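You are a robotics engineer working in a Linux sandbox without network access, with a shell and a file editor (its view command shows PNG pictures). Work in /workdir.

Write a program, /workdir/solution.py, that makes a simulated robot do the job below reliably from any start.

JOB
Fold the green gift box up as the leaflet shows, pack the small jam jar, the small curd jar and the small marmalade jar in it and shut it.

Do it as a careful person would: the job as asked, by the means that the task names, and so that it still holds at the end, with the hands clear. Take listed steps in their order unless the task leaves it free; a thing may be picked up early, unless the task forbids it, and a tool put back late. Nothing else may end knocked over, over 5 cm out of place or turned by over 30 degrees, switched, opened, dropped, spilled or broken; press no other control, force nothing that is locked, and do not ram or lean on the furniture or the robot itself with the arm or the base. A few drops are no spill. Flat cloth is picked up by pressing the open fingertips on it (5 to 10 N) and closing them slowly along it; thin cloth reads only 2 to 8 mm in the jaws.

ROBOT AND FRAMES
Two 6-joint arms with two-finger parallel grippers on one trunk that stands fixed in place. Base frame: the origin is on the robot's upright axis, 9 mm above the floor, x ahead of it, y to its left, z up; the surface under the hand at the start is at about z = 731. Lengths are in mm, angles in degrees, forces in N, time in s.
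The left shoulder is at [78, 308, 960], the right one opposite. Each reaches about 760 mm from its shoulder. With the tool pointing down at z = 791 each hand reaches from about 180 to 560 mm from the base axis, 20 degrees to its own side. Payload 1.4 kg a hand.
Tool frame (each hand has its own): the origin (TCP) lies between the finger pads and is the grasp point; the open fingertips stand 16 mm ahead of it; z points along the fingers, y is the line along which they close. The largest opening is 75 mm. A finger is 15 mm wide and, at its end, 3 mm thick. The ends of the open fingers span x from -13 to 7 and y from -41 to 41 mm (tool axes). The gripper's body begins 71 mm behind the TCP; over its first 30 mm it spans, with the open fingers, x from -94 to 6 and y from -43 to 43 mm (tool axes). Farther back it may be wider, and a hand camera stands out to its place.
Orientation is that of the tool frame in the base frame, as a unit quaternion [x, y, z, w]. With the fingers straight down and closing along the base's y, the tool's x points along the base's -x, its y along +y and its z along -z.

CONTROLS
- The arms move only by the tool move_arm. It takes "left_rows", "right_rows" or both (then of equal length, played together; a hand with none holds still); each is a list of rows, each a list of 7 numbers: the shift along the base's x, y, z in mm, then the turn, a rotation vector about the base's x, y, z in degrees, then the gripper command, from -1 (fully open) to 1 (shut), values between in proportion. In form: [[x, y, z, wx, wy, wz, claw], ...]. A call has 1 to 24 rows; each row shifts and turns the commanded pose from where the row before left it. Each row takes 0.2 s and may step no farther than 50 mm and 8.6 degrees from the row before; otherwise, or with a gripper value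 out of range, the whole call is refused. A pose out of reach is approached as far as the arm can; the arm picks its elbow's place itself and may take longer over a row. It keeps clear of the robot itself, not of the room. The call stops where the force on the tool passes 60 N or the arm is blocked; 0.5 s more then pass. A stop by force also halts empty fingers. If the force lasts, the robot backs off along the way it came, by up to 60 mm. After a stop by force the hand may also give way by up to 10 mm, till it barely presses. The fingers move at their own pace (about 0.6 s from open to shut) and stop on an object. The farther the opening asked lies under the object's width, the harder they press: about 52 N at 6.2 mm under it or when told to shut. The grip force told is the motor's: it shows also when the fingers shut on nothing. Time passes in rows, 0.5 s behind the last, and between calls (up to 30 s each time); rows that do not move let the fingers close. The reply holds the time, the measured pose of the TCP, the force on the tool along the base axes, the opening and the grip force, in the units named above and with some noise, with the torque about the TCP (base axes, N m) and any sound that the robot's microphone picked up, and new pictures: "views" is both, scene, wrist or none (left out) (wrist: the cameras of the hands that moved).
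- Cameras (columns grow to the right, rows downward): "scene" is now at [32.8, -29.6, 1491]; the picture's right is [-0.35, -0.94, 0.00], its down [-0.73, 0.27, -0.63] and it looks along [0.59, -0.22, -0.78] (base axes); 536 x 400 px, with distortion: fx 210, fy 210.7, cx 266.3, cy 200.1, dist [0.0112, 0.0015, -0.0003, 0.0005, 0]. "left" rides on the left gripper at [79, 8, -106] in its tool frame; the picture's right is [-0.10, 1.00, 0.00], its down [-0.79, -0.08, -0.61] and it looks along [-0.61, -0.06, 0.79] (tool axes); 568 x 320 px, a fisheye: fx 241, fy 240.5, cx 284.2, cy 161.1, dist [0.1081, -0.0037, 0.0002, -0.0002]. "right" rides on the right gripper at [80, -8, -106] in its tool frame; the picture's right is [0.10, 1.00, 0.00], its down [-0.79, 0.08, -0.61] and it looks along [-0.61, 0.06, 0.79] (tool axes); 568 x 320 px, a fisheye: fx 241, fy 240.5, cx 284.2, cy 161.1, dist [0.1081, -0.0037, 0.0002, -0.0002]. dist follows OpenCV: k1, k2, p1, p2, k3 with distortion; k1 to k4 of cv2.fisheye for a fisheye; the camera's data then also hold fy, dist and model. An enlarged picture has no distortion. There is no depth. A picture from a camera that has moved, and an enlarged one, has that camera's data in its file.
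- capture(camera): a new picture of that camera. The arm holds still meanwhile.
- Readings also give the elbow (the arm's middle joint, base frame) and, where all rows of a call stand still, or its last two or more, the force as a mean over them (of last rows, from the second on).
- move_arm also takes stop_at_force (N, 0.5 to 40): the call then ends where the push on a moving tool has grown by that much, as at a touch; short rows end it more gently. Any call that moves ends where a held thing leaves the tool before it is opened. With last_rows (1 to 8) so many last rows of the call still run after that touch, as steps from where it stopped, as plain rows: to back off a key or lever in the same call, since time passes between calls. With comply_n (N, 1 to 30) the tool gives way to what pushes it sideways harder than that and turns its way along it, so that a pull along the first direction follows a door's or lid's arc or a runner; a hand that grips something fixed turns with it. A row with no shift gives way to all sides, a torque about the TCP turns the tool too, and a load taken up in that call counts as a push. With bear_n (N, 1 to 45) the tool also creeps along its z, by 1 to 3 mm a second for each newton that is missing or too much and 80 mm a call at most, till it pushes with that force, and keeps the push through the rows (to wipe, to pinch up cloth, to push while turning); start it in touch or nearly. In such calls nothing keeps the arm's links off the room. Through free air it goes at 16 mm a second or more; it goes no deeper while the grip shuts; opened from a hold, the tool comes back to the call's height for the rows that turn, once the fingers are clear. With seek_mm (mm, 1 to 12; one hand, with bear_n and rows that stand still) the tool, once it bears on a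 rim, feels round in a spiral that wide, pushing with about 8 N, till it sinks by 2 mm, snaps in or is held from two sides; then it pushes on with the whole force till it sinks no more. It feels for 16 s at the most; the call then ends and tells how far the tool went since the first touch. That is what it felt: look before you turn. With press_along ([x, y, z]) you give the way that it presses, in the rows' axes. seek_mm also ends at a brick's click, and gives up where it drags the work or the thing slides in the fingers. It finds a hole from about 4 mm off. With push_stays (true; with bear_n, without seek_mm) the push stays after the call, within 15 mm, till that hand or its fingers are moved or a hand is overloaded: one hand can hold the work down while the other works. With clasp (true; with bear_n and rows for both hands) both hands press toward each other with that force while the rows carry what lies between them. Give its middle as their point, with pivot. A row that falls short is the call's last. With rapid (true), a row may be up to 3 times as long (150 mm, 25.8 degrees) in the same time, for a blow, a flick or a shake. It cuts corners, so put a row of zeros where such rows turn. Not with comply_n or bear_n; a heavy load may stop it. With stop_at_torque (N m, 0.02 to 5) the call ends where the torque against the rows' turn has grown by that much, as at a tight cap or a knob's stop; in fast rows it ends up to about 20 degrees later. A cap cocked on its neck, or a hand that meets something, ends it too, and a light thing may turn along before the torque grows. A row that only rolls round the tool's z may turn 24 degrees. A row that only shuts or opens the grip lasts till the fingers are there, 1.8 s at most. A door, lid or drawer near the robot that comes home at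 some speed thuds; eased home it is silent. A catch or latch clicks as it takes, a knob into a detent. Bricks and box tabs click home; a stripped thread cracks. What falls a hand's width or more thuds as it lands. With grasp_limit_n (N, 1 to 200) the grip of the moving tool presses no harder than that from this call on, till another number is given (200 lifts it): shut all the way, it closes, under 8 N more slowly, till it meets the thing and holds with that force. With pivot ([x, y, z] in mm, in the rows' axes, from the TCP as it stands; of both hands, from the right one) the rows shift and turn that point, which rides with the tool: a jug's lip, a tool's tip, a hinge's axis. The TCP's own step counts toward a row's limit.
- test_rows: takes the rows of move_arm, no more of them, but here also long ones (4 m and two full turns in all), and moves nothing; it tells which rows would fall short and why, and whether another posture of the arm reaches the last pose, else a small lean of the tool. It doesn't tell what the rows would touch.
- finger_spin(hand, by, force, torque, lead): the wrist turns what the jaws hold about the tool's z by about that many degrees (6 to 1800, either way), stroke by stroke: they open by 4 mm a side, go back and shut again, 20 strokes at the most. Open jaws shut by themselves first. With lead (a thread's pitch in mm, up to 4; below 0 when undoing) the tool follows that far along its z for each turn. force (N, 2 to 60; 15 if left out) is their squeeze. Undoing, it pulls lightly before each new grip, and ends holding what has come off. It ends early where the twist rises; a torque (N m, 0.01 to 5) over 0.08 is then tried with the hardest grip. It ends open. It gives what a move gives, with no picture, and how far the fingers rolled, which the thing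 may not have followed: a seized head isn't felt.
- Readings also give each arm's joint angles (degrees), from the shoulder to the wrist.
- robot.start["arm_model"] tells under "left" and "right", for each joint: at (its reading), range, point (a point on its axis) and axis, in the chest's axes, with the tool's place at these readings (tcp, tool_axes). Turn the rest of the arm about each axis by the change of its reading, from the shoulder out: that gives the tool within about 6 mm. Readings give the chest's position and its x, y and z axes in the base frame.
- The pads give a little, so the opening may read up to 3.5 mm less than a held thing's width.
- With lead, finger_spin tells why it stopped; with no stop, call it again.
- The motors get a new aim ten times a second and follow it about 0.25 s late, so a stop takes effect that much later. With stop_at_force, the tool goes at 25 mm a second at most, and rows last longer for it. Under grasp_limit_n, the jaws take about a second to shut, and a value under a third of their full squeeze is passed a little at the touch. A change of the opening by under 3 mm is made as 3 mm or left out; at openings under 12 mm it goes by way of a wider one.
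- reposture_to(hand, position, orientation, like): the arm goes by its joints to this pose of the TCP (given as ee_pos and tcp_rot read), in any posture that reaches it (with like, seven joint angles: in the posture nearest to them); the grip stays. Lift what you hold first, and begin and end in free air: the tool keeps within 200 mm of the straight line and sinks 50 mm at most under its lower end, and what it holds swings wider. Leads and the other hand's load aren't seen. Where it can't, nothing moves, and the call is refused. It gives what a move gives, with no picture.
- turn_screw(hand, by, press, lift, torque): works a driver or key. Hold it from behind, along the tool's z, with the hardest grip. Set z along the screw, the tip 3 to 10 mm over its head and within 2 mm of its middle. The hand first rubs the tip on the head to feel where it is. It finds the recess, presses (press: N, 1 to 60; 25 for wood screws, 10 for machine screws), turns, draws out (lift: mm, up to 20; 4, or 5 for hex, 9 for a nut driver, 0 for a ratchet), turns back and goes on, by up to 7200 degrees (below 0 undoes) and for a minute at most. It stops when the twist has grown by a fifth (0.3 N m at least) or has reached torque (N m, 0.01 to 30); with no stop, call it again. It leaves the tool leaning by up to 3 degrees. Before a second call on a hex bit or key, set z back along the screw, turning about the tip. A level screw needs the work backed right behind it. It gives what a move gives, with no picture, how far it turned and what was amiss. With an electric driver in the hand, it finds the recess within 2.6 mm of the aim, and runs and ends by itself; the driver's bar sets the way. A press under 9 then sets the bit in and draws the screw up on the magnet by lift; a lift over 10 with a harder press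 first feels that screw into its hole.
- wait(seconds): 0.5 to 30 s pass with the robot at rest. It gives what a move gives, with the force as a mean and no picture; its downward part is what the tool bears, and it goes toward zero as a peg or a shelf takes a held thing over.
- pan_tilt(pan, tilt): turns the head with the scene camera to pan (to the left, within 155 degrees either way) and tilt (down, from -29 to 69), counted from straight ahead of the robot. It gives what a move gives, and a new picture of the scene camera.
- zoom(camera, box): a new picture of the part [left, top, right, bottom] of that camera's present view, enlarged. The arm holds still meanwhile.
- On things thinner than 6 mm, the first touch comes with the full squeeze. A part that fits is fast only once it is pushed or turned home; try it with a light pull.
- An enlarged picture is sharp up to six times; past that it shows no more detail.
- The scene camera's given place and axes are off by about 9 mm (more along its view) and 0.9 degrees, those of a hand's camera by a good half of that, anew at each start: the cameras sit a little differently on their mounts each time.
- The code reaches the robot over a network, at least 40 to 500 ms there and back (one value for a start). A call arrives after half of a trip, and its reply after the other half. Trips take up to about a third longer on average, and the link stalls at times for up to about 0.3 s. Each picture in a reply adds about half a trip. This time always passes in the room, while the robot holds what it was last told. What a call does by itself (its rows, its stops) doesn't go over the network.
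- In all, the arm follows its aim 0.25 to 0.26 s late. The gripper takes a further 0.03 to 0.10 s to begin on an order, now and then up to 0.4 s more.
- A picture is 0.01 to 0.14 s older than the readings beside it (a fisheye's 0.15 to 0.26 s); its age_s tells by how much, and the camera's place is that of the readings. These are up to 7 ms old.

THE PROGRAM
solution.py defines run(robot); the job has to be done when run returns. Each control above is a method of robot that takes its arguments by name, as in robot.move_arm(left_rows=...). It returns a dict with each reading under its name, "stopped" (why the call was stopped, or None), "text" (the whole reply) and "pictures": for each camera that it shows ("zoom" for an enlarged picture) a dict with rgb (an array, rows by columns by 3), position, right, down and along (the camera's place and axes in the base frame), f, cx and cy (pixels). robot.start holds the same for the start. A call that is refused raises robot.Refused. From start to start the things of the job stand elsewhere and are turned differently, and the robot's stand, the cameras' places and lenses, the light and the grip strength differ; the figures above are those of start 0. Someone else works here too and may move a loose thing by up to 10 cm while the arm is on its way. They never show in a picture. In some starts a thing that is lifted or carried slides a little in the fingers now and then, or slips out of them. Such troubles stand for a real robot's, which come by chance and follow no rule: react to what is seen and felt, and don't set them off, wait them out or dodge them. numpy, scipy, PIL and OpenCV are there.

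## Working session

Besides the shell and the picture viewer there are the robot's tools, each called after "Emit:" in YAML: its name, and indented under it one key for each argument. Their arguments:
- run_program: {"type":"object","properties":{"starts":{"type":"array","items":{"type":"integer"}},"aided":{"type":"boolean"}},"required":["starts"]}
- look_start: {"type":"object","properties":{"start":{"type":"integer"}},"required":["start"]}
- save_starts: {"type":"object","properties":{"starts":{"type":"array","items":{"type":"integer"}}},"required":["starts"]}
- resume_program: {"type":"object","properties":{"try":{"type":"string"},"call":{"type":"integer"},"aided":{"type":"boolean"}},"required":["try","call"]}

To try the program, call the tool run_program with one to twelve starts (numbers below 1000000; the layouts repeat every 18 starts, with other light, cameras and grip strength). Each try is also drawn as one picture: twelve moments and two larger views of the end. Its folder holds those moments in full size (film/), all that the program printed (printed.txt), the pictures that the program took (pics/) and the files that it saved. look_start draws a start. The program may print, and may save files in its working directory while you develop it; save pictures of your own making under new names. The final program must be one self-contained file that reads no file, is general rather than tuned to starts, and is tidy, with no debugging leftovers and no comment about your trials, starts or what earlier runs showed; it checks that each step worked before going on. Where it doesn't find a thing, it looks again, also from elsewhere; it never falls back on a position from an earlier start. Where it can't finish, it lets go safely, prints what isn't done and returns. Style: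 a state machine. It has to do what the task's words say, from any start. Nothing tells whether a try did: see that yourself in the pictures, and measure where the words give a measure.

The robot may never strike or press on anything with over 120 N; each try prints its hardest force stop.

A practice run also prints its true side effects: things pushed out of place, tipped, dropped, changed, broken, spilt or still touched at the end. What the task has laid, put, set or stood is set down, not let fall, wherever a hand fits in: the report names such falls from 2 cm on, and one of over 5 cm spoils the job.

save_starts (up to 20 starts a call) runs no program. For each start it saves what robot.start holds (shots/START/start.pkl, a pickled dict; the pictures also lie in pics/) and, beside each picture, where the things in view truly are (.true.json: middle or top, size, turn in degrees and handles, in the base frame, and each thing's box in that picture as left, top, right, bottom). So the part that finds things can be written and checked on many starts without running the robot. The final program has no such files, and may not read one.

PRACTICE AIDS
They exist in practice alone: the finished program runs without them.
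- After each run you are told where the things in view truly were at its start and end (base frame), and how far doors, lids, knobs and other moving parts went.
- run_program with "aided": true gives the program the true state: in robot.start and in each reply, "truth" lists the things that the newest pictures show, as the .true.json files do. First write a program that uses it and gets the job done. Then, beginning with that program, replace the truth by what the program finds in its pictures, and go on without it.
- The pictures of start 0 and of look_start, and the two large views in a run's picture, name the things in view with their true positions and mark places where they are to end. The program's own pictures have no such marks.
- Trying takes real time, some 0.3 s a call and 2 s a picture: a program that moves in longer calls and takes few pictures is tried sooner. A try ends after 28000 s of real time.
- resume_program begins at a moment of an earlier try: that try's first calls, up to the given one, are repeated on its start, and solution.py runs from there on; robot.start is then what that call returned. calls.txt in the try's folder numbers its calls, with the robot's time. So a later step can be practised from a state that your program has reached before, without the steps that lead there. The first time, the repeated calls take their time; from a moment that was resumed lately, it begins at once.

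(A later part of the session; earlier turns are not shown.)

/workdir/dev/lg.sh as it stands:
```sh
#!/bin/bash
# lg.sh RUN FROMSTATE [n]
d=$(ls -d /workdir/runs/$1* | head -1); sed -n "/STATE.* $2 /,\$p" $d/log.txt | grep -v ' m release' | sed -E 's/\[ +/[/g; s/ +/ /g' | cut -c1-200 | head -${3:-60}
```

```bash
cd /workdir && cat src/h_walls.py
```

```text
# ---------------------------------------------------------------- leaflet step 2: front and back walls

FRONT_CREASE = vec(0, -HALF_Y, BOARD / 2)


def prise_up(rig, name, edge, squeeze):
    """Bends a flat panel up: one finger presses behind its crease while the other squeezes its free edge."""
    hand, span, gap = "right", 74, 5.5
    out, edge = np.sign(edge[1]) * Y, vec(*edge, 0)
    axis = np.cross(out, Z)

    def standing(lean):
        level = up(about(edge, lean * Y) @ hand_pose(edge + (gap - span / 2) * out, 180), 6 * sin(lean))
        return about(edge + gap * out, -2.4 * axis) @ level

    def goal(pose, inner, outer, opening):
        arm = pose[:3, 1] * np.sign(pose[:3, 1] @ out) * span / 2000
        return Goal(pose, opening, inner + outer, np.cross(arm, outer - inner))

    def tipped(angle):
        return about(edge - (span - gap) * out + BOARD * Z, angle * axis) @ shifted(landed, *(-gap / 2 * out))

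    landed = max(map(standing, range(0, 31, 3)), key=lambda pose: min(joint_margin(hand, rig.box @ pose), 20))
    holding = -29 * Z - 2 * out
    rig.travel({hand: Goal(backed(landed, 60), span), "left": aside(rig, "left")})
    rig.go(hand, up(landed, 12))
    rig.look(hand)
    rig.settle(hand, tolerance=2.5)
    rig.go(hand, goal(landed, -Z, -Z, span), speed=30)
    rig.go(hand, goal(landed, -20 * Z, -8 * Z, span), speed=100)
    rig.go(hand, goal(tipped(0), holding, -5 * Z, 0), grasp_limit_n=squeeze, rest=2)
    angle = 0
    while angle < 24 and rig.width(hand) > 57:
        angle += 8
        rig.go(hand, goal(tipped(angle), holding, 4 * Z, 0), speed=40)
    rig.go(hand, goal(tipped(angle), -10 * Z, 0 * Z, FULL_OPENING), rest=1)
    rig.go(hand, tipped(angle), backed(tipped(angle), 25), backed(landed, 80), grasp_limit_n=200)
    rig.folds[name] = 12
    rig.expect_box(8, 2)
    rig.look(hand, name, doubt=6)


def lift_edge(rig, name, edge):
    """Each stroke leaves the edge higher, and so gives the next one a better hold."""
    for squeeze in (10, 10, 14, 8):
        if rig.folds[name] < 14:
            prise_up(rig, name, edge, squeeze)
    require_fold(rig, name, 11, 60)


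def lift_edges(job):
    lift_edge(job.rig, "front", (30, -LID_Y))
    lift_edge(job.rig, "flap", (0, END_Y))


def pusher(tip, elevation, lean):
    """Fingers at tip whose wrist rises from the lid's side by elevation and leans toward the robot."""
    return pointing(tip, vec(sin(lean), cos(elevation) * cos(lean), sin(elevation) * cos(lean)), X)


def wall_stroke(side, x, steps, radius, drag=0.0):
    """Goals on the outside of the back (side 1) or front wall (-1); steps: wall angle, elevation, force."""
    goals = []
    for angle, elevation, force in steps:
        along, inward = vec(0, side * cos(angle), sin(angle)), vec(0, -side * sin(angle), cos(angle))
        tip = vec(x, side * HALF_Y, BOARD / 2) + radius * along - 4.2 * inward
        goals.append(Goal(pusher(tip, 90 - side * (90 - elevation), 10), 0,
                          force * inward + min(force, 12) * drag * along))
    return goals


def raise_front(job):
    """The wall is folded far over, since it springs back by nearly half."""
    rig, hand, other = job.rig, "right", "left"
    hold = pusher((-30, 31, 4), 61, 15)
    over = wall_stroke(-1, -30, [(8, 45, 0), (25, 45, 1), (45, 45, 3), (65, 45, 4), (90, 45, 4.5),
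                                       (115, 45, 5), (136, 55, 7), (146, 60, 19), (157, 63, 27)], 52)
    back = wall_stroke(-1, -30, [(148, 60, 8), (130, 50, 3), (105, 50, 1), (85, 45, 0), (65, 45, 0)], 52)
    rig.travel({hand: Goal(up(hold, 80), 0), other: Goal(shifted(over[0].pose, 0, -35, 70), 0)})
    press(rig, hand, hold, 22)
    rig.go(other, shifted(over[0].pose, 0, -30, 8))
    rig.look(other, "front", doubt=4)
    rig.go(other, shifted(over[0].pose, 0, -22, 0))
    rig.settle(other)
    rig.go(other, *over, speed=80, rest=2)
    rig.go(other, *back, shifted(back[-1].pose, 0, -40, 70), speed=100)
    before, ears = dict(rig.folds), [f"{side} front ear" for side in HANDS]
    rig.folds.update(dict.fromkeys(ears, -35), front=86)
    rig.look(other, "front", *ears, doubt=6, otherwise=[before])
    lift_off(rig, hand, 60)
    require_fold(rig, "front", 70, 105)


def raise_back(job):
    """A finger gets under the flap, lifts the lid till the wall's crease gives, and then folds the wall far over."""
    rig, hand, other = job.rig, "right", "left"

    def under_flap(back, lid, depth, elevation, force):
        T = panel_frames({"back": back, "lid": lid, "flap": rig.folds["flap"]})["flap"]
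        return Goal(pusher(carry(T, (0, END_Y - depth, -2.7)), elevation, 10), 0, force * T[:3, 2])

    hold, entry = pusher((0, -24, 4), 107, 18), pusher((0, END_Y - 12, 5), 38, 10)
    rig.travel({hand: Goal(shifted(entry, 0, 25, 70), 0), other: Goal(up(hold, 90), 0)})
    press(rig, other, hold, 22)
    rig.go(hand, shifted(entry, 0, 25, 10))
    rig.look(hand, "flap", doubt=4)
    rig.go(hand, shifted(entry, 0, 20, 0))
    rig.settle(hand)
    rig.go(hand, entry, *[under_flap(*step) for step in (
        (10, 7, 14, 32, 0.5), (20, 14, 22, 30, 0.7), (35, 18, 30, 30, 0.9), (55, 15, 32, 30, 1.1),
        (80, 12, 32, 35, 1.4))], speed=100)
    rig.folds.update(back=38, lid=2)
    rig.go(hand, *[under_flap(*step) for step in ((48, 25, 32, 30, 0.5), (33, 15, 30, 30, 0), (20, 8, 25, 30, 0))],
           pusher((0, 170, 25), 33, 10), speed=120)
    rig.go(hand, *wall_stroke(1, 0, [(25, 30, 0), (45, 30, 1), (65, 32, 2)], 58), speed=80)
    hold = rig.goal[other]
    for steps in ([(78, 32, 3), (90, 32, 4), (100, 33, 8), (112, 36, 11)], [(124, 41, 11), (136, 46, 12)],
                  [(146, 50, 21), (157, 53, 29)]):
        counter = [hold._replace(push=hold.push + 0.4 * force * sin(angle) * Y) for angle, _, force in steps]
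        rig.move({hand: wall_stroke(1, 0, steps, 59, 0.15), other: counter}, speed=70, rest=1)
    back = wall_stroke(1, 0, [(148, 52, 9), (130, 46, 3), (105, 38, 1), (85, 33, 0), (65, 30, 0)], 58)
    rig.move({hand: back, other: [hold]}, speed=100)
    rig.folds.update({f"{side} back ear": -35 for side in HANDS}, back=82, lid=-32)
    rig.go(hand, shifted(back[-1].pose, 0, 130, 30))
    lift_off(rig, other, 100)
    rig.look(other, "front", "back", "lid", "flap", doubt=8)
    require_fold(rig, "back", 62, 105)


def front_grip(hand, angle, x, lean):
    return about(FRONT_CREASE, (90 - angle) * X) @ sided(hand, hand_pose((x, -HALF_Y, 39.5), 180, (lean, 0)))


def holding_front(pose, down, torque):
    """Presses down through the front wall's crease, and the wall inward with a torque."""
    lever = (vec(pose[0, 3], *FRONT_CREASE[1:]) - pose[:3, 3]) / 1000
    return Goal(pose, None, -down * Z, np.cross(lever, -down * Z) - torque * X)


def pinch_front(rig, hand, x, lean):
    def pose():
        angle = rig.folds["front"]
        return shifted(front_grip(hand, 92, x, lean), 0, -55 * cos(angle) - 1.5, WALL * (sin(angle) - 1))

    rig.go(hand, Goal(up(pose(), 95), 36), up(pose(), 45))
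    rig.look(hand, "front")
    rig.go(hand, up(pose(), 35), pose(), speed=100)
    rig.go(hand, Goal(pose(), 0), grasp_limit_n=200, rest=2)
    require_card(rig, hand)


def hold_front(rig, hand):
    pinch_front(rig, hand, 45, 32)
    rig.go(hand, holding_front(front_grip(hand, 90, 45, 32), 14, 0.02), speed=80)


def turn_box(job):
    """Takes the box by its front wall and slides it round till it faces the robot."""
    rig, hand, other, target = job.rig, "right", "left", job.plan.facing
    over_lid = [waypoint(rig, hand, (0, 240, 230))] if rig.pose(hand)[1, 3] > 100 else []
    rig.travel({other: aside(rig, other)})
    rig.go(hand, *over_lid, waypoint(rig, hand, (30, 20, 240)))
    pinch_front(rig, hand, 30, 25)
    held, start = holding_front(up(front_grip(hand, 88, 30, 25), 3), 0, 0.04), rig.box
    rig.go(hand, *[held._replace(pose=inverse(start) @ between(start, target, share) @ held.pose)
                   for share in np.linspace(0, 1, 6)], speed=120)
    rig.settle(hand, tolerance=5)
    rig.expect_box(6, 3, target)
    rig.folds["front"] = 80
    let_go(rig, hand)
    rig.look(hand, "front", "back", "lid")
    distance, angle = offset(rig.box, target)
    require(distance < 25 and angle < 10, "the box hasn't come round")


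# ---------------------------------------------------------------- leaflet step 3: ears

def fold_ear(rig, hand, wall):
    name, front = f"{hand} {wall} ear", wall == "front"
    sagged = 78 if rig.folds[f"{OTHER[hand]} {wall} ear"] < -20 else 64 if front else 56

    def outside(angle, force=0.0, gap=5, reach=34, lift=0):
        leaning_wall = min(rig.folds[wall], np.interp(angle, (40, 140), (95, sagged)))
        T = panel_frames({wall: leaning_wall, f"right {wall} ear": angle})[f"right {wall} ear"]
        tip = carry(T, (EAR_X + reach, -76 if front else 76, -gap)) + lift * Z
        if front:
            pose = hand_pose(tip, 32, (np.interp(angle, (90, 150), (22, 12)), -12))
        else:
            pose = hand_pose(tip, np.interp(angle, (20, 70), (60, 32)), (np.interp(angle, (20, 70), (34, 20)), -22))
        return sided(hand, Goal(pose, 0, force * T[:3, 2]))

    def under_wing(angle, dx, dy, z=13):
        x, y, _ = carry(panel_frames({wall: rig.folds[wall], "right back ear": angle})["right back ear"], (137, 72, 0))
        return sided(hand, Goal(hand_pose((x + dx, y + dy, z), 88, (52, -15)), 0))

    angle = rig.folds[name]
    hooked = not front and angle < 25
    rig.go(hand, *((under_wing(angle, 45, -50, 70), under_wing(angle, 30, 10, 22)) if hooked else
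                   (outside(angle + 25, 0, 0, 85, 70), outside(angle, 0, 5, 75))))
    rig.look(hand, wall, name, doubt=6)
    angle, hook = rig.folds[name], []
    if hooked:
        rig.go(hand, under_wing(angle, 15, 22, 16), under_wing(angle, -18, 22))
        hook, angle = [under_wing(angle, -18, 10), under_wing(max(angle, 0), -18, 8, 15)], max(angle, 0) + 25
    else:
        rig.go(hand, outside(angle, 0, 18, 65), outside(angle, 0, 18))
    rig.settle(hand, tolerance=2.5)
    rig.go(hand, *hook, *[outside(a, np.interp(a, (-35, 5, 158), (0, 1, 3))) for a in np.linspace(angle, 158, 8)],
           speed=80, rest=1)
    rig.go(hand, outside(130, 1.3), outside(100), outside(70, 0, 8), outside(55, 0, 15, 45, 70), speed=110)
    before = dict(rig.folds)
    rig.folds.update({name: 85, wall: sagged + 2})
    rig.look(hand, wall, name, doubt=7, otherwise=[before])
    require_fold(rig, name, 74, 125)


def fold_ears(job):
    rig = job.rig
    for hand in ("right", "left"):
        other, walls = OTHER[hand], [wall for wall in ("front", "back") if rig.folds[f"{hand} {wall} ear"] < 74]
        if walls:
            rig.travel({hand: sided(hand, hand_pose((170, -60, 110), 60, (20, -10)))})
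            rig.travel({other: waypoint(rig, other, (-110 if hand == "right" else 110, -20, 150))})
            press(rig, other, sided(hand, hand_pose((-32, -3, 4), 90, (-17, -20))), 22)
            for wall in walls:
                fold_ear(rig, hand, wall)
            lift_off(rig, other, 110)


# ---------------------------------------------------------------- leaflet steps 4 and 5: side walls

def side_panels(hand):
    return [f"{hand} {name}" for name in ("outer", "top", "inner")]


def raise_side(rig, hand):
    """The other hand lifts the box by its front wall, so that a finger gets under the side wall.

    The front wall is left leaning, which keeps its ear off the rising side.
    """
    other = OTHER[hand]

    def low(x):
        return sided(hand, hand_pose((x, -25, 9), 90, (48, -15)))

    def under(angles, reach, force, dip, lean):
        T = panel_frames(dict(zip(side_panels("right"), angles)))["right inner"]
        pose = hand_pose(carry(T, (INNER_X + reach, -6, -3.5)), 90, lean)
        return sided(hand, Goal(pose, 0, -force * vec(cos(dip), 0, sin(dip))))

    rig.travel({hand: Goal(up(low(END_X + 25), 90), 0)})
    rig.go(hand, up(low(END_X + 25), 15))
    pinch_front(rig, other, 45, 22)
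    grip = front_grip(other, 80, 45, 22)
    rig.go(other, holding_front(grip, 2, 0.04), up(front_grip(other, 72, 45, 22), 30))
    rig.folds["front"] = 80
    rig.go(hand, low(END_X + 25), low(END_X - 16), speed=100)
    rig.go(other, holding_front(grip, 2, 0.04), holding_front(grip, 14, 0.04), speed=80)
    require_card(rig, other)
    rig.go(hand, *[under(*step) for step in (
        ((15, 5, 5), 45, 0.4, -65, (48, -15)), ((40, 8, 8), 42, 0.7, -35, (50, -15)),
        ((62, 8, 6), 40, 1, -10, (52, -20)), ((84, 10, 8), 40, 1.3, 10, (52, -25)))], speed=100)
    rig.go(hand, *[under((angle, 4, 3), 40, 0, 0, (52, -20)) for angle in (62, 45, 28)])
    before = dict(rig.folds)
    rig.folds.update(zip(side_panels(hand), (40, 3, 2)))
    rig.expect_box(5, 2)
    rig.look(hand, *side_panels(hand), otherwise=[before])
    rig.go(hand, up(low(END_X + 25), 50), up(low(END_X + 15), 125), beside(hand))
    require_fold(rig, f"{hand} outer", 25, 80)


def hold_back_ear(rig, hand):
    """Pulls the back wall upright by its ear and holds the box down by it."""
    name, upright = f"{hand} back ear", np.interp(rig.box[0, 3], (410, 470), (60, 42))

    def grip(wall, ear=90):
        T = panel_frames({"back": wall, "right back ear": ear})["right back ear"]
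        return sided(hand, hand_pose(carry(T, (EAR_X + 29, HALF_Y + 28, BOARD / 2)), 90, (0, upright - wall)))

    def held(wall, down):
        pose = grip(wall)
        return Goal(pose, None, -down * Z, X * (np.cross(HALF_Y * Y - pose[:3, 3], -down * Z)[0] / 1000 + 0.03))

    rig.go(hand, Goal(shifted(grip(rig.folds["back"], rig.folds[name]), 0, -20, 65), 32))
    rig.look(hand, "back", "front", name)
    pose = grip(rig.folds["back"], rig.folds[name])
    rig.go(hand, shifted(pose, 0, -15, 40), pose, speed=100)
    rig.settle(hand, tolerance=2)
    rig.go(hand, Goal(pose, 0), rest=2)
    require_card(rig, hand)
    rig.go(hand, *map(held, np.linspace(rig.folds["back"], 85, 4), (1, 4, 10, 20)), speed=80)
    rig.folds["back"] = 86
    rig.expect_box(5, 2)


def roll_side(rig, hand):
    """Rolls a raised side wall in between the open fingers, and slides its tab into the slot."""
    other = OTHER[hand]
    hold = rig.goal[other]

    def astride(x, z, lean, span, push=(0, 0), opening=None):
        """The outer fingertip is at (x, z)."""
        middle = vec(x - span / 2 * cos(lean), 4, z + span / 2 * sin(lean))
        pose = about(middle, lean * Y) @ hand_pose(middle, 90, (0, -22))
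        return sided(hand, Goal(pose, opening or span, vec(push[0], 0, push[1])))

    def work(steps, **options):
        goals = [astride(*step) for step in steps]
        rig.move({hand: goals, other: [hold._replace(push=hold.push - 0.6 * goal.push[0] * X) for goal in goals]},
                 **options)

    rig.travel({hand: astride(245, 110, 55, 45)})
    rig.go(hand, astride(240, 40, 62, 45), astride(200, 22, 62, 45))
    rig.look(hand, *side_panels(hand), "back", "front", doubt=4)
    work([(175, 25, 62, 45), (145, 40, 64, 56, (-1, 0)), (118, 46, 65, 60, (-1.7, -0.5)), (96, 43, 62, 57, (-3, -3)),
          (95, 40, 48, 47, (-2, -5.5)), (95, 46, 30, 35, (-1.2, -8)), (95, 42, 14, 31, (-1, -8)),
          (95, 28, 4, 30, (-1, -7)), (95, 12, -3, 32, (-1, -5))], speed=60, rest=2)
    work([(95, 13, -3, 22, (-1, -1)), (95, 14, -2, 10, (0, 0), 8)], rest=2)
    work([(95, 12, -3, 10, (6, -10), 8)], speed=60, rest=2)
    work([(103, 6, -5, 18, (6, -7))], speed=20, rest=2)
    work([(103, 8, -2, 20), (105, 10, 0, 30), (105, 90, 0, 30)], speed=100)
    rig.folds.update(zip(side_panels(hand), (90, 80, 100)))
    rig.expect_box(5, 2)
    rig.look(hand, *side_panels(hand), doubt=6, otherwise=[dict(zip(side_panels(hand), (50, 45, 60)))])
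    require_fold(rig, f"{hand} outer", 78, 102)
    let_go(rig, other)
    rig.go(other, beside(other))
    rim = sided(hand, hand_pose((85, 0, 66), 15, (0, -10)))
    rig.go(hand, Goal(up(rim, 25), 0), up(rim, 8))
    rig.look(hand)
    rig.settle(hand)
    rig.go(hand, Goal(rim, push=-2 * Z), Goal(rim, push=-15 * Z), speed=30, rest=1)
    lift_off(rig, hand, 60)
    rig.folds.update(zip(side_panels(hand), (90, 92, 88)))
    rig.folds.update({f"{hand} front ear": 90, f"{hand} back ear": 90}, front=89, back=89)


def raise_sides(job):
    rig = job.rig
    for hand in ("right", "left"):
        other = OTHER[hand]
        if rig.folds[f"{hand} outer"] < 25:
            raise_side(rig, hand)
            if hand == "left":
                rig.go(other, holding_front(front_grip(other, 92, 45, 22), 14, 0.07), speed=60, rest=1)
                rig.folds["front"] = 85
            let_go(rig, other)


def roll_left_side(job):
    hold_back_ear(job.rig, "right")
    roll_side(job.rig, "left")


def roll_right_side(job):
    hold_front(job.rig, "left")
    roll_side(job.rig, "right")
```

```bash
cd /workdir && cat src/i_jars.py src/j_lid.py; cat dev/h.py dev/mk.sh dev/sm.sh
```

```text
# ---------------------------------------------------------------- jars

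JAR_COUNT, JAR_GRIP = 3, 25
SLOTS = {"left": [(0, 9), (-49, -3), (49, -3)], "right": [(0, 9), (49, -3), (-49, -3)]}
PACKING_ROOM = at_height(both_halves([(130, -90), (170, 110), (110, 220)]), 0)


def hand_for(point):
    return "left" if point[1] > 0 else "right"


def in_box(rig, jar):
    return np.all(abs(carry(inverse(rig.box), jar.middle)[:2]) < (HALF_X, HALF_Y))


def jars_on_table(rig, table, count):
    """The middles of the jars that stand outside the box, seen from the head with the hands aside."""
    rig.travel({hand: aside(rig, hand) for hand in HANDS})
    jars = []

    def add(picture, camera):
        return distinct(jars + [jar for jar in find_jars(picture, camera, rig.box[2, 3])
                                if table.margin(jar.middle) > 0 and jar.middle[0] < 850 and not in_box(rig, jar)])

    for along in np.linspace(table.ends[0], table.ends[1] - 500, 3):
        picture = rig.close_up(carry(table.frame, list(itertools.product((0, 520), (along, along + 500), rig.box[2:3, 3]))))
        jars = add(picture, rig.head_camera(picture))
    for hand in HANDS:
        if len(jars) < count:
            jars = add(rig.picture(hand), rig.hand_camera(hand))
    require(len(jars) >= count, "a jar isn't in view")
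    return [jar.middle for jar in jars[:count]]


def grasp_comfort(table, hand, pose, others):
    """How far a hand that is round a jar stays from its limits, the leaflet and the other jars."""
    fingers = carry(pose, list(itertools.product((6, -25), (-42, 42), (0,))) + [(6, 0, -25), (-50, 0, -45)])
    gaps = [np.linalg.norm(fingers - other, axis=1).min() - 30 for other in others]
    corners = carry(pose, HAND_CORNERS)
    return min(comfort(hand, pose), comfort(hand, up(pose, 60)), table.leaflet_gap(corners).min() - 5,
               corners[:, 2].min() - pose[2, 3] + JAR_HEIGHT / 2, *gaps)


def jar_grasp(table, hand, middle, others, destination):
    """The plainest grasp, in the base frame, that is comfortable here and at destination(grasp, middle)."""
    def merit(way):
        pose = leaning(hand, middle + 7 * Z, *way) @ frame((5, 0, 8))
        least = min(grasp_comfort(table, hand, end, others) for end in (pose, destination(pose, middle)))
        return 10 * min(least, 12) - abs(way[0] - 8) - abs(way[1]) / 6 - 150 * abs(pose[2, 1]), pose

    return max(map(merit, itertools.product(range(-45, 66, 5), range(-90, 91, 15))), key=lambda pair: pair[0])[1]


def sight_jar(rig, hand, middle, others):
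    """Where the hand's camera sees the jar near middle. The size that it sees tells the hand's true height."""
    picture, camera = rig.picture(hand), rig.hand_camera(hand)
    seen = [jar.middle for jar in find_jars(picture, camera, rig.box[2, 3])
            if np.linalg.norm(jar.middle - middle) < 130 and not in_box(rig, jar)
            and all(np.linalg.norm(jar.middle - other) > 30 for other in others)]
    require(seen, "the jar has gone")
    rough = min(seen, key=lambda point: np.linalg.norm(point - middle))
    exact = ranged(picture, camera, rough)
    if exact is None or abs(exact[2] - rough[2]) > 25:
        return rough
    rig.trim[hand][2] += rough[2] - exact[2]
    return vec(*exact[:2], rough[2])


def take_jar(rig, table, hand, middle, others, destination):
    """Grips the jar that was seen at middle. Returns the hand's pose now and at the destination."""
    for _ in range(4):
        pose = jar_grasp(table, hand, middle, others, destination)
        rig.travel({hand: Goal(inverse(rig.box) @ up(pose, 60), FULL_OPENING)}, grasp_limit_n=200)
        before, middle = middle, sight_jar(rig, hand, middle, others)
        if np.linalg.norm(middle - before) < 12:
            break
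    pose = shifted(pose, *(middle - before))
    rig.go(hand, inverse(rig.box) @ up(pose, 35))
    rig.settle(hand, tolerance=2)
    rig.go(hand, inverse(rig.box) @ pose, speed=80)
    require(abs(rig.lag(hand)[2]) < 8, "the fingers have met something")
    rig.go(hand, Goal(inverse(rig.box) @ pose, 0), grasp_limit_n=JAR_GRIP, rest=5)
    require_jar(rig, hand)
    return inverse(rig.box) @ pose, inverse(rig.box) @ destination(pose, middle)


def holds_jar(rig, hand):
    return rig.opening[hand] == 0 and 34 < rig.width(hand) < 48


def require_jar(rig, hand):
    require(holds_jar(rig, hand), f"the {hand} hand holds no jar")


def set_down(rig, hand, pose, clear, tolerance=20):
    rig.go(hand, Goal(pose, push=-2 * Z), speed=50)
    require_jar(rig, hand)
    require(rig.lag(hand)[2] > -tolerance, "the jar has met something on its way down")
    rig.go(hand, Goal(pose, 53), None, None, up(pose, clear), grasp_limit_n=200)


@contextlib.contextmanager
def carrying(rig, hand, origin):
    """Whatever goes wrong on the way, a jar that is still held is stood back where it was."""
    try:
        yield
    except Trouble:
        if holds_jar(rig, hand):
            rig.go(hand, *[up(pose, 100 - pose[2, 3]) for pose in (rig.pose(hand), origin)], up(origin, 25))
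            set_down(rig, hand, origin, 60)
        raise


def parking_spot(table, room, middle, others):
    spots = at_height(GRID[::4, ::4].reshape(-1, 2), middle[2])
    spots = spots[(table.margin(spots) > 55) & (table.leaflet_gap(spots) > 70) & (spots[:, 0] > 300)]
    spots = [spot for spot in spots if hand_for(spot) == hand_for(middle) and room(spot) > 10
             and all(np.linalg.norm(spot - other) > 100 for other in others)]
    require(spots, "there is no room for a jar")
    return min(spots, key=lambda spot: np.linalg.norm(spot - middle) - 10 * min(room(spot), 35))


def move_jar(rig, table, middle, spot, others):
    hand = hand_for(middle)

    def destination(grasp, middle):
        swing = outward(hand, spot)[0] - outward(hand, middle)[0]
        return about(spot, swing * Z) @ shifted(grasp, *(spot - middle))

    here, there = take_jar(rig, table, hand, middle, others, destination)
    crossing = any(np.linalg.norm(np.linspace(middle, spot, 20) - other, axis=1).min() < 80 for other in others)
    with carrying(rig, hand, here):
        rig.go(hand, *[up(end, 60 if crossing else 24) for end in (here, there)])
        set_down(rig, hand, there, 60)


def park_jars(job, area, reach):
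    """Stands the jars outside an area and within a reach of the shoulders. Returns their middles."""
    def room(middle):
        return min(reach - outward(hand_for(middle), middle)[1], gap_to(area, middle) - 30)

    for _ in range(3 * JAR_COUNT):
        jars = jars_on_table(job.rig, job.table, JAR_COUNT - len(job.filled))
        middle, *others = sorted(jars, key=lambda middle: (room(middle) > 0, -abs(middle[1])))
        if room(middle) > 0:
            return jars
        move_jar(job.rig, job.table, middle, parking_spot(job.table, room, middle, others), others)
    raise Trouble("a jar is still in the way")


def clear_jars(job):
    park_jars(job, work_area(job.table, job.rig.box, job.plan), 630)


def pack_jar(job, middle, others):
    rig, hand = job.rig, hand_for(middle)
    side, slot = 1 if hand == "right" else -1, next(slot for slot in SLOTS[hand] if slot not in job.filled)

    def destination(grasp, middle):
        closing = math.degrees(math.atan2(grasp[1, 1], grasp[0, 1]))
        return rig.box @ frame((*slot, BOARD + JAR_HEIGHT / 2), turn((-90 * side - closing) * Z)) @ shifted(grasp, *-middle)

    here, inside = take_jar(rig, job.table, hand, middle, others, destination)
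    halfway = frame((220 * side, -10, 115), between(here, inside, 0.6)[:3, :3])
    with carrying(rig, hand, here):
        rig.go(hand, up(here, 60), halfway, up(inside, 85))
        require_jar(rig, hand)
        rig.look(hand)
        rig.go(hand, up(inside, 72), up(inside, 48), speed=80)
        rig.settle(hand, tolerance=2)
        set_down(rig, hand, inside, 90, tolerance=12)
    job.filled.append(slot)
    rig.go(hand, beside(hand))


def pack_jars(job):
    while len(job.filled) < JAR_COUNT:
        jars = park_jars(job, [hull(carry(job.rig.box, PACKING_ROOM))], 520)
        hands = [hand_for(middle) for middle in jars]
        middle, *others = sorted(jars, key=lambda middle: (-hands.count(hand_for(middle)), abs(middle[1])))
        pack_jar(job, middle, others)


# ---------------------------------------------------------------- leaflet step 6: wings and flap

def lid_frames(lid, **folds):
    return panel_frames({"back": 89, "lid": lid, **{name.replace("_", " "): angle for name, angle in folds.items()}})


def fold_wings(job):
    """Both wings are pinched; each is folded in turn while the other steadies the lid."""
    rig = job.rig

    def grip(hand, angle, skew=0, back=0):
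        T = lid_frames(rig.folds["lid"], right_wing=angle)["right wing"] @ about(vec(WING_X + 38, 0, 1.5), -skew * Y)
        return sided(hand, backed(T @ pointing((WING_X + 24, LID_Y + 58, 1.5), vec(cos(25), sin(25), 0), X), back))

    def reach(hand, back=0):
        angle = rig.folds[f"{hand} wing"]
        return grip(hand, angle, max(0, 35 - angle), back)

    rig.travel({hand: beside(hand) for hand in HANDS})
    rig.move({hand: [Goal(reach(hand, 65), 56)] for hand in HANDS})
    for hand in HANDS:
        rig.look(hand, "lid", doubt=4)
    rig.move({hand: [reach(hand), Goal(grip(hand, 35), 0)] for hand in HANDS}, speed=100, rest=3)
    turns = {"left": (60, 85, 112, 112, 85, 58, 55, 55, 58), "right": (35, 35, 35, 35, 60, 85, 112, 112, 85)}
    for hand in HANDS:
        require_card(rig, hand)
    rig.move({hand: [Goal(grip(hand, angle), push=-2 * Z) for angle in turns[hand]] for hand in HANDS}, speed=100)
    rig.move({hand: [grip(hand, 57), Goal(grip(hand, 55), 36), None, grip(hand, 55, back=75)] for hand in HANDS},
             speed=100)
    rig.folds.update({f"{hand} wing": 55 for hand in HANDS})
    rig.expect_box(6, 2)
    for hand in HANDS:
        rig.look(hand, "lid", f"{hand} wing")
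        require_fold(rig, f"{hand} wing", 35, 95)


def fold_flap(job):
    """The flap is folded far over, and the lid pulled upright by it."""
    rig, hand, other = job.rig, "right", "left"

    def grip(lid, angle, skew=0, back=0):
        T = lid_frames(lid, flap=angle)["flap"] @ about(vec(0, END_Y - 12, 1.5), skew * X)
        return backed(T @ pointing((40, END_Y - 24, 1.5), vec(sin(42), cos(42), 0), X), back)

    rig.travel({side: beside(side) for side in HANDS})
    press(rig, other, sided(other, hand_pose((87, -14, 66), 25, (18, -12))), 18)
    lid, flap = rig.folds["lid"], rig.folds["flap"]
    skew = 30 - lid - flap
    rig.go(hand, Goal(grip(lid, flap, skew + 25, 110), 50), grip(lid, flap, skew, 60))
    rig.look(hand, "lid", "flap", doubt=4)
    lid, flap = rig.folds["lid"], rig.folds["flap"]
    rig.go(hand, grip(lid, flap, skew), Goal(grip(lid - 10, flap + skew + 10), 0), speed=100, rest=3)
    require_card(rig, hand)
    rig.go(hand, grip(-52, 100), grip(-60, 128), speed=100, rest=1)
    rig.go(hand, *[grip(*step) for step in ((-52, 100), (-35, 68), (-10, 64), (16, 58), (2, 62))],
           Goal(grip(2, 62), 36), None, grip(2, 62, 0, 40), up(grip(2, 62, -15, 40), 35), speed=100)
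    rig.folds.update(lid=-8, flap=65)
    lift_off(rig, other, 60)
    rig.move({side: [beside(side)] for side in HANDS})
    rig.look(hand, "lid", "flap", doubt=6)
    require_fold(rig, "flap", 45, 100)


# ---------------------------------------------------------------- leaflet step 7: the lid

LID_AJAR = [dict(lid=38, flap=62), dict(lid=56, flap=52), dict(lid=72, flap=103)]


def look_at_lid(rig):
    rig.travel({hand: beside(hand) for hand in HANDS})
    for hand in HANDS:
        rig.look(hand, "lid", "flap", doubt=7, otherwise=LID_AJAR)


def lid_corner(hand, lid, lean, x, gap, span, inward=0.0, down=0.0, rise=33):
    """One finger behind the lid, the other on the outside of its wing."""
    T, tip = lid_frames(lid)["lid"], vec(x, LID_Y + 63, -gap)
    pose = T @ about(tip, lean * Y) @ pointing(tip + span / 2 * Z, vec(cos(rise), sin(rise), 0), Y)
    return sided(hand, Goal(pose, span, -inward * X - down * Z))


def hold_end(rig, hand, force):
    press(rig, hand, sided(hand, hand_pose((88, -4, 66), 70, (26, -8))), force)


def lower_lid(job):
    """Each hand folds a wing far over, so that its spring clamps the lid, and both lead the wings into the box.

    One hand then holds the box while the other creases the lid, which would else spring open again.
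    """
    rig, hand, other = job.rig, "right", "left"
    way = ((0, 125, 13, 46), (5, 68, 9, 46, 2), (8, 52, 5, 36, 2), (8, 50, 0, 25, 1.5))

    def clamp(side, lid, down):
        return lid_corner(side, lid, *way[-1], down)

    hold_front(rig, hand)
    for side in (other, hand):
        rig.go(side, beside(side), lid_corner(side, rig.folds["lid"], -2, 165, 11, 46))
        rig.look(side, "lid", f"{side} wing", doubt=4)
        rig.go(side, *[lid_corner(side, rig.folds["lid"], *step) for step in way], clamp(side, 2, 2), speed=80)
        rig.folds.update({f"{side} wing": 148, "lid": 0})
        if side == other:
            let_go(rig, hand)
    rig.move({side: [clamp(side, lid, 3) for lid in np.linspace(2, 56, 5)] for side in HANDS}, speed=80)
    rig.go(other, *[lid_corner(other, 50, 20, *step[1:4]) for step in way[-2::-1]], beside(other), speed=80)
    rig.folds.update({f"{other} wing": 88, "lid": 45})
    rig.expect_box(10, 3)
    rig.look(other, "lid", f"{other} wing", doubt=6)
    require_fold(rig, f"{other} wing", 80, 110)
    hold_end(rig, other, 16)
    rig.go(hand, *[lid_corner(hand, *step) for step in (
        (50, 20, 56, 2, 38, 1, 2.5), (50, 45, 60, 3, 62, 0, 2.5), (56, 55, 60, 3, 70, 0, 3, 28),
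        (78, 55, 60, 3, 70, 0, 4, 22))], speed=80, rest=2)
    rig.go(hand, *[lid_corner(hand, *step) for step in (
        (52, 55, 62, 7, 70, 0, 0, 25), (42, 50, 70, 9, 70, 0, 0, 28), (42, 45, 140, 33, 70, 0, 0, 28))],
           beside(hand), speed=80)
    rig.folds.update({f"{hand} wing": 88, "lid": 40})
    rig.look(hand, "lid", "flap", f"{hand} wing", doubt=6)
    lift_off(rig, other, 60)
    require_fold(rig, "lid", 28, 80)
    require_fold(rig, f"{hand} wing", 80, 110)


def astride_flap(lid, flap, reach, behind, closing=0.0, folding=0.0, span=None):
    """One finger behind the flap's crease, the other on the flap or, with a span, level in front of it."""
    frames = lid_frames(lid, flap=flap)
    rear = carry(frames["lid"], (28, FLAP_Y - behind, -2))
    fore = rear - span * vec(0, cos(6), sin(6)) if span else carry(frames["flap"], (28, FLAP_Y + reach, -1))
    rear[2] = max(rear[2], fore[2] - 10)
    across = unit(fore - rear)
    wrist = vec(0.5, 0, 1) - across * across[2]
    return Goal(pointing((rear + fore) / 2, wrist, X), min(FULL_OPENING, np.linalg.norm(fore - rear)),
                closing * frames["lid"][:3, 2] + folding * (frames["flap"][:3, 2] - 0.2 * X))


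def raise_lid(rig, hand):
    """Lifts the lid by a finger under its flap, so that the flap's edge will pass over the front wall."""
    def under(lid, x, gap, force=0.0):
        T = lid_frames(lid, flap=rig.folds["flap"])["flap"]
        return Goal(hand_pose(carry(T, (x, FLAP_Y + 26, BOARD + gap)), 90, (58, -12)), 0, -force * T[:3, 2])

    lid = rig.folds["lid"]
    rig.go(hand, under(lid, 125, -5), under(lid, 95, 14))
    rig.go(hand, under(lid, 62, 16), under(36, 62, 10, 1.5), None, under(46, 62, 16), under(46, 125, 5), speed=60)
    rig.folds["lid"] = 47


def tuck_flap(job):
    """While the other hand holds the box, the flap is squeezed toward the lid and led down inside the front wall."""
    rig, hand, other = job.rig, "right", "left"
    rig.travel({side: beside(side) for side in HANDS})
    hold_end(rig, other, 26)
    hold = rig.goal[other]

    def work(*steps):
        for goal in itertools.starmap(astride_flap, steps):
            rig.move({hand: [goal], other: [hold._replace(push=hold.push - 0.7 * goal.push[1] * Y)]}, speed=60, rest=2)

    if rig.folds["lid"] > 52:
        raise_lid(rig, hand)
    above = up(astride_flap(rig.folds["lid"], rig.folds["flap"], 45, 34).pose, 25)
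    rig.go(hand, Goal(shifted(above, 100, 0, 0), 70), above)
    rig.look(hand, "lid", "flap")
    lid, flap = rig.folds["lid"], rig.folds["flap"]
    low = max(lid, 40)
    work((lid, flap, 45, 34), (low, 82, 45, 40, 0, 1), (low + 1, 102, 45, 45, 0.5, 2.5), (low + 2, 122, 45, 45, 2.5, 4.5))
    for side in HANDS:
        rig.folds.update(lid=low + 10, flap=104)
        rig.glance(side, "lid", "flap")
    work((60, 120, 45, 45, 4, 4.5), (76, 100, 0, 40, 4, 0, 55), (90, 90, 0, 40, 4, 0, 55), (91, 90, 0, 40, 14, 0, 55))
    rig.go(hand, Goal(rig.pose(hand), 65))
    for side in (hand, other):
        lift_off(rig, side, 80)
    rig.folds.update(lid=90, flap=90)
    look_at_lid(rig)
    require_fold(rig, "lid", 82, 100)


import pickle, copy, os, sys, builtins, traceback, time
np.set_printoptions(precision=1,suppress=True,linewidth=200)
LOG=open('log.txt','w')
def log(*a): builtins.print(*a,file=LOG,flush=True)
def print(*a): log('!!',*a);builtins.print(*a)
def tname(n): return n.replace('green gift box','').strip().replace('wall top','top').replace(' wall','').replace('lid wing','wing').replace('tuck ','')
SHORT=lambda n:''.join(w[0] for w in n.split()) if ' ' in n else n
TRACE={}
class Dev(Rig):
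    def __init__(s,robot):
        s.n=0;s.T={};s.fresh={};Rig.__init__(s,robot);s.take(robot.start)
    def take(s,r):
        if r.get('truth'): s.fresh={tname(t['name']):t for t in r['truth']};s.T.update(s.fresh)
    def call(s,control,**a):
        s.n+=1;r=Rig.call(s,control,**a);s.take(r)
        odd=[l for l in r['text'].split('\n') if not l.startswith(('time_s','left_','right_','chest','head','left joints','right joints')) and control=='move_arm' and 'so far' not in l]
        odd+=[l for l in r['text'].split('\n') if any(w in l for w in ('click','sound','heard','thud')) and l not in odd]
        if odd or r.get('stopped'): log('  !',s.n,' | '.join(odd)[:160] or r.get('stopped'))
        return r
    def tr(s,cam='left'):
        s.call('capture',camera=cam);log('      >',s.n,s.state())
    def force(s,h):
        q=joints_for(h,s.reading(h));return np.linalg.lstsq(tip_levers(h,q)[0]@s.box[:3,:3]/STIFFNESS[:,None],joints_for(h,s.aim[h])-q,rcond=None)[0]
    def who(s):
        f=sys._getframe(2)
        while f.f_code.co_name in('go','move','travel','settle','work'): f=f.f_back
        return f.f_code.co_name
    def move(s,paths,**a):
        try: Rig.move(s,paths,**a)
        finally: log(f'   {s.n} m {s.who()}',*[f"{h[0].upper()}{s.pose(h)[:3,3].round().astype(int)} lag{s.lag(h).round().astype(int)} F{s.force(h).round().astype(int)} w{s.width(h):.1f}" for h in paths if s.goal[h]])
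        if s.who() in TRACE: s.tr(TRACE[s.who()])
    def state(s):
        b=s.T.get('')
        return '' if not b else f"box {b['centre'][0]:.0f} {b['centre'][1]:.0f} {b['yaw']:.0f}"+(f" t{b['tilt']} " if b.get('tilt') else ' ')+' '.join(f"{SHORT(k)}={t['now']:.0f}" for k,t in s.fresh.items() if abs(t.get('now',0))>1.5)
    def look(s,camera,*free,**a):
        k=len(LOOKS);who=s.who()
        try: f=Rig.look(s,camera,*free,**a)
        except Trouble: log(f'  {s.n} LOST {who} #{k}',[L['out'][2:4] for L in LOOKS[k:]],s.state());raise
        b=s.T.get('');e=f"err{s.box[:2,3]-b['centre'][:2]} {wrap(heading(s.box)-b['yaw']):.1f}" if b else f'{s.box[:2,3].round()} {heading(s.box):.0f}'
        log(f'  {s.n} look {who} {camera[0]} #{k} {f.fitting}/{f.sought} {e}',*[f"{SHORT(k)}={s.folds[k]:.0f}"+(f"/{s.fresh[k]['now']:.0f}" if k in s.fresh else '') for k in s.folds if k in free or k in s.fresh and abs(s.fresh[k].get('now',0)-s.folds[k])>7])
        return f
LOOKS=[];_fit_box=fit_box
def fit_box(picture,camera,folds,free,prior):
    out=_fit_box(picture,camera,folds,free,prior)
    if not hasattr(picture,'small'): picture.small={**picture.__dict__,'rgb':np.clip(picture.rgb,0,255).astype(np.uint8)}
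    LOOKS.append(dict(pic=picture.small,camera=camera,folds=dict(folds),free=list(free),prior=prior,out=tuple(out)));return out
def pack(job):
    d={k:v for k,v in job.rig.__dict__.items() if k not in('robot','reply')}
    d['estimate']=dict(d['estimate'].__dict__);d['overview']={**d['overview'].__dict__,'rgb':None};d['goal']={h:g and tuple(g) for h,g in d['goal'].items()}
    return copy.deepcopy((d,job.table and job.table.__dict__,job.plan and tuple(job.plan),job.filled))
def obj(C,d): o=C.__new__(C);o.__dict__.update(d);return o
def unpack(robot,S):
    d,t,p,f=S;r=obj(Dev,d);r.estimate=obj(Estimate,d['estimate']);r.overview=obj(Picture,d['overview']);r.goal={h:g and Goal(*g) for h,g in d['goal'].items()}
    r.robot=robot;r.reply=robot.start;job=Job(r);job.table=obj(Table,t);job.plan=Plan(*p);job.filled=f;return job
def develop(robot,resume=None,until=None,most=99,at=None):
    if resume:
        name,S=pickle.load(open(f'/workdir/runs/{resume[0]}/states.pkl','rb'))[resume[1]];job,state=unpack(robot,S),State[at or name]
    else: job,state=Job(Dev(robot)),State.SURVEY
    states={};r=job.rig;t0=time.process_time();job.states=states
    try:
        while state and sum(job.failures.values())<most:
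            states[r.n]=state.name,pack(job);log('STATE',r.n,state.name,r.state(),*[f"{k[6:9]}{[round(x) for x in t['centre']]}{t['tilt'] or ''}" for k,t in r.T.items() if 'jar' in k and state.name in('CLEAR','PLACE','PACK','WINGS')])
            if state.name=='CLEAR': log('  plan',*[f'{p[:2,3]} {heading(p):.0f}' for p in job.plan],'table',round(np.linalg.norm(job.table.frame[:3,3])),round(heading(job.table.frame)),np.round(job.table.ends),np.round(job.table.leaflet or 0))
            if state.name==until: break
            state=job.step(state)
    except Exception: print(traceback.format_exc()[-600:])
    finally:
        pickle.dump(states,open('states.pkl','wb'));pickle.dump(LOOKS,open('looks.pkl','wb'));log('END',r.n,state,r.state(),f'cpu {time.process_time()-t0:.0f}')
    return job
#!/bin/bash
# mk.sh "args of develop"  |  mk.sh final
cd /workdir
if [ "$1" = final ]; then cat src/[a-k]_*.py > solution.py; else cat src/[a-k]_*.py dev/h.py $2 > solution.py; echo "def run(robot): develop(robot,$1)" >> solution.py; [ -n "$3" ] && cat $3 >> solution.py; fi; python3 -m py_compile solution.py
#!/bin/bash
# sm.sh RUN [v]
for d in /workdir/runs/$1*; do echo "== $(basename $d)"; if [ -n "$2" ]; then grep -E '^(STATE|!!|END|  !)|LOST' $d/log.txt; else grep -E '^(!!|END|  !)|LOST' $d/log.txt | grep -v 'heard: click'; fi | sed -E 's/ +/ /g; s/Trying to //' | cut -c1-170; done
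```

```bash
cd /workdir && dev/lg.sh 110_start12 LEFT_ROLL 22 | cut -c1-210; grep -h "left the tool" runs/10[0-9]*/log.txt runs/110*/log.txt | cut -c1-120 | head -20; cat /tmp/sl.py
```

```text
STATE 263 LEFT_ROLL box 410 3 -90 rfe=90 front=87 ro=37 rbe=86 lo=37 lfe=90 lbe=80
 264 m hold_back_ear R[89 18 106] lag[3 0 -1] F[0 0 -1] w32.4
 265 look hold_back_ear r #54 347/378 err[6.5 0.7] -0.2 front=88/87 back=62/64 rbe=86/86
 266 m hold_back_ear R[90 40 40] lag[2 -1 -1] F[0 0 -1] w32.4
 267 m hold_back_ear R[91 40 39] lag[1 -2 1] F[0 0 -1] w32.4
 268 m hold_back_ear R[92 39 37] lag[0 0 3] F[0 0 0] w2.0
 269 m hold_back_ear R[93 19 24] lag[-2 6 8] F[0 -3 -16] w2.0
 270 m roll_side L[-233 3 127] lag[1 1 1] F[1 1 0] w45.2
 271 m roll_side L[-189 2 40] lag[0 2 2] F[1 1 -1] w45.2
 272 look roll_side l #55 198/226 err[4.2 -0. ] -0.7 front=88/87 back=85/87 lo=36/36 lt=2/1 li=0/1
 ! 273 stopped in row 24 (left hand): the held thing left the tool; the commanded pose is now the measured one
 274 m roll_side L[-78 22 28] lag[-1 -18 -17] F[2 0 -11] w33.9 R[93 18 25] lag[-3 7 7] F[-1 -3 -18] w2.0
 275 m roll_side L[-79 25 29] lag[-11 -21 -15] F[0 -1 -3] w33.5 R[93 18 25] lag[-3 7 6] F[0 -2 -18] w2.0
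 276 m roll_side L[-90 23 26] lag[0 -19 -14] F[-5 0 -15] w33.5 R[98 19 25] lag[-7 6 7] F[3 -3 -18] w2.0
 277 m roll_side L[-90 25 26] lag[-4 -21 -21] F[-5 1 -15] w33.5 R[98 19 25] lag[-8 6 7] F[3 -3 -18] w2.0
 278 m roll_side L[-93 -9 67] lag[3 13 23] F[-1 -1 11] w33.5 R[69 8 27] lag[21 17 5] F[4 0 -18] w2.7
 279 LOST roll_side #56 [(36, 239), (21, 265), (108, 247)] box 378 17 -80 t12 rbe=100 lbe=89 li=54 lt=91 lo=88 ro=36 rfe=90 lfe=89 lw=58 back=85
!! Trying to roll the left side wall in: the box doesn't look as it should.
STATE 287 LEFT_ROLL box 415 31 -105 rbe=76 rfe=90 ro=36 li=36 lid=-36 lfe=89 back=80 front=87
 288 m find_box_again L[-437 -174 239] lag[0 3 1] F[1 0 1] w47.6 R[438 -156 244] lag[5 -4 -4] F[2 0 -4] w16.0
 290 look find_box_again s #59 448/550 err[7.7 2.9] 0.2 lo=92/49 lt=80/56 li=100/36
 291 m hold_back_ear R[90 11 99] lag[2 -3 0] F[0 0 0] w31.2
  ! 273 stopped in row 24 (left hand): the held thing left the tool; the commanded pose is now the measured one
  ! 351 stopped in row 24 (left hand): the held thing left the tool; the commanded pose is now the measured one
  ! 417 stopped in row 4 (right hand): the held thing left the tool; the commanded pose is now the measured one
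__name__='x'
exec(open('/workdir/dev/dry.py').read())
for k in range(18):
    r=Dry(k);T=r.table;plan=make_plan(T,r.box);b=r.box;o=[]
    for _ in range(6):
        s=remoteness(b,plan.sideways)>22 and best_slide(T,b,plan.sideways)
        if not s: break
        le=lambda p:[round(math.degrees(math.acos(min(1,-gliding(h,p,s.corners[h][0])[2,2])))) for h in HANDS]
        b=s.path[-1];o.append(f"{le(s.path[0])}>{le(b)} {s.remaining:.0f}")
    print(k,' | '.join(o))
```

```bash
cd /workdir && cat dev/peek.py && cp dev/peek.py solution.py
```

```text
import numpy as np,cv2
def run(robot):
    T={};ims=[]
    for c in ('left','right','scene'):
        r=robot.capture(camera=c)
        T.update({t['name']:t for t in r.get('truth',[])})
        if c!='scene': ims.append(cv2.resize(r['pictures'][c]['rgb'],(795,448)))
    b=T['green gift box']['box'] if 'box' in T['green gift box'] else None
    p=r['pictures']['scene'];d=np.array(T['green gift box']['centre'])+(0,0,40)-p['position'];u=p['cx']+p['f']*(d@p['right'])/(d@p['along']);v=p['cy']+p['f']*(d@p['down'])/(d@p['along'])
    z=robot.zoom(camera='scene',box=[int(u-50),int(v-37),int(u+50),int(v+38)])['pictures']['zoom']['rgb']
    cv2.imwrite('/workdir/view/m.png',np.hstack([np.vstack(ims),cv2.resize(z,(896,672)).tolist()+[[[0,0,0]]*896]*224]).astype(np.uint8)[...,::-1])
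    print(T['green gift box']['tilt'],{k[15:]:round(t['now']) for k,t in T.items() if 'now' in t})
```

Emit:
resume_program:
  try: "110_start12"
  call: 273
  aided: true

```text
start 12: the program ran to its end; ended at 498 s after 4 calls; force stops 0; side effects: preserves box right back ear is still touched; preserves box left inner is still touched; preserves box left dust is still touched; picture: runs/112_start12/film.png
truly, at the start (base frame, mm): green gift box middle [408.0, 139.0, 745.0], turned -102.0 degrees; small jam jar middle [386.0, 398.0, 763.0], turned 126.0 degrees; green gift box inside top [412.0, 138.0, 746.0], turned -102.0 degrees; small curd jar middle [572.0, 314.0, 763.0], turned 104.0 degrees; small marmalade jar middle [629.0, -123.0, 763.0], turned 110.0 degrees; green gift box right front ear middle [304.0, 46.0, 745.0], turned to -0.0 degrees (shut 90.0, open 0.0); green gift box right inner wall middle [367.0, -51.0, 745.0], turned to -0.0 degrees (shut 90.0, open 0.0); green gift box right wall top middle [374.0, -18.0, 745.0], turned to -0.0 degrees (shut 90.0, open 0.0); green gift box right outer wall middle [381.0, 16.0, 745.0], turned to -0.0 degrees (shut 90.0, open 0.0); green gift box left front ear middle [352.0, 266.0, 745.0], turned to -0.0 degrees (shut 90.0, open 0.0); green gift box right back ear middle [464.0, 11.0, 745.0], turned to 0.0 degrees (shut 90.0, open 0.0); green gift box front wall middle [327.0, 156.0, 745.0], turned to 0.0 degrees (shut 90.0, open 0.0); green gift box left outer wall middle [434.0, 261.0, 745.0], turned to -0.0 degrees (shut 90.0, open 0.0); green gift box left wall top middle [441.0, 295.0, 745.0], turned to -0.0 degrees (shut 90.0, open 0.0); green gift box left inner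 wall middle [448.0, 328.0, 745.0], turned to -0.0 degrees (shut 90.0, open 0.0); green gift box back wall middle [489.0, 121.0, 745.0], turned to -0.0 degrees (shut 90.0, open 0.0)
truly, at the end (base frame, mm): green gift box middle [403.0, -6.0, 745.0], turned -87.0 degrees; small jam jar middle [386.0, 398.0, 763.0], turned 126.0 degrees; green gift box inside top [407.0, -6.0, 746.0], turned -87.0 degrees; small curd jar middle [598.0, 335.0, 763.0], turned 107.0 degrees; small marmalade jar middle [644.0, -264.0, 763.0], turned 96.0 degrees; green gift box right back ear middle [437.0, -93.0, 776.0], turned to 93.7 degrees (shut 90.0, open 0.0); green gift box left wall top middle [398.0, 85.0, 808.0], turned to 96.7 degrees (shut 90.0, open 0.0); green gift box left outer wall middle [398.0, 88.0, 777.0], turned to 88.7 degrees (shut 90.0, open 0.0); green gift box left inner wall middle [399.0, 65.0, 782.0], turned to 50.9 degrees (shut 90.0, open 0.0); green gift box right outer wall middle [408.0, -124.0, 763.0], turned to 36.3 degrees (shut 90.0, open 0.0); green gift box right front ear middle [376.0, -97.0, 776.0], turned to 90.0 degrees (shut 90.0, open 0.0); green gift box right wall top middle [410.0, -153.0, 784.0], turned to 1.2 degrees (shut 90.0, open 0.0); green gift box left front ear middle [368.0, 83.0, 776.0], turned to 89.3 degrees (shut 90.0, open 0.0); green gift box left lid wing middle [477.0, 96.0, 855.0], turned to 43.8 degrees (shut 90.0, open 0.0); green gift box right inner wall middle [411.0, -179.0, 805.0], turned to 1.3 degrees (shut 90.0, open 0.0); green gift box right lid wing middle [498.0, -107.0, 843.0], turned to 0.1 degrees (shut 90.0, open 0.0)
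truly, parts that move: green gift box right front ear turns from 90 (shut) to 0 (open) degrees: -0 at the start, -77.7 to 172 on the way, 90 at the end; green gift box right inner wall turns from 90 (shut) to 0 (open) degrees: -0 at the start, -0 to 6.2 on the way, 1.3 at the end; green gift box right wall top turns from 90 (shut) to 0 (open) degrees: -0 at the start, -0 to 7 on the way, 1.2 at the end; green gift box right outer wall turns from 90 (shut) to 0 (open) degrees: -0 at the start, -0.1 to 81.7 on the way, 36.3 at the end; green gift box left front ear turns from 90 (shut) to 0 (open) degrees: -0 at the start, -77.7 to 171.9 on the way, 89.3 at the end; green gift box right back ear turns from 90 (shut) to 0 (open) degrees: 0 at the start, -71 to 168.1 on the way, 93.7 at the end; green gift box front wall turns from 90 (shut) to 0 (open) degrees: 0 at the start, 0 to 161.2 on the way, 87 at the end; green gift box left outer wall turns from 90 (shut) to 0 (open) degrees: -0 at the start, -0 to 88.8 on the way, 88.7 at the end
0 {'right back ear': 94, 'left back ear': 89, 'left wall top': 97, 'left outer wall': 89, 'left inner wall': 51, 'right outer wall': 36, 'right front ear': 90, 'right wall top': 1, 'left front ear': 89, 'left lid wing': 44, 'right inner wall': 1, 'right lid wing': 0}
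```

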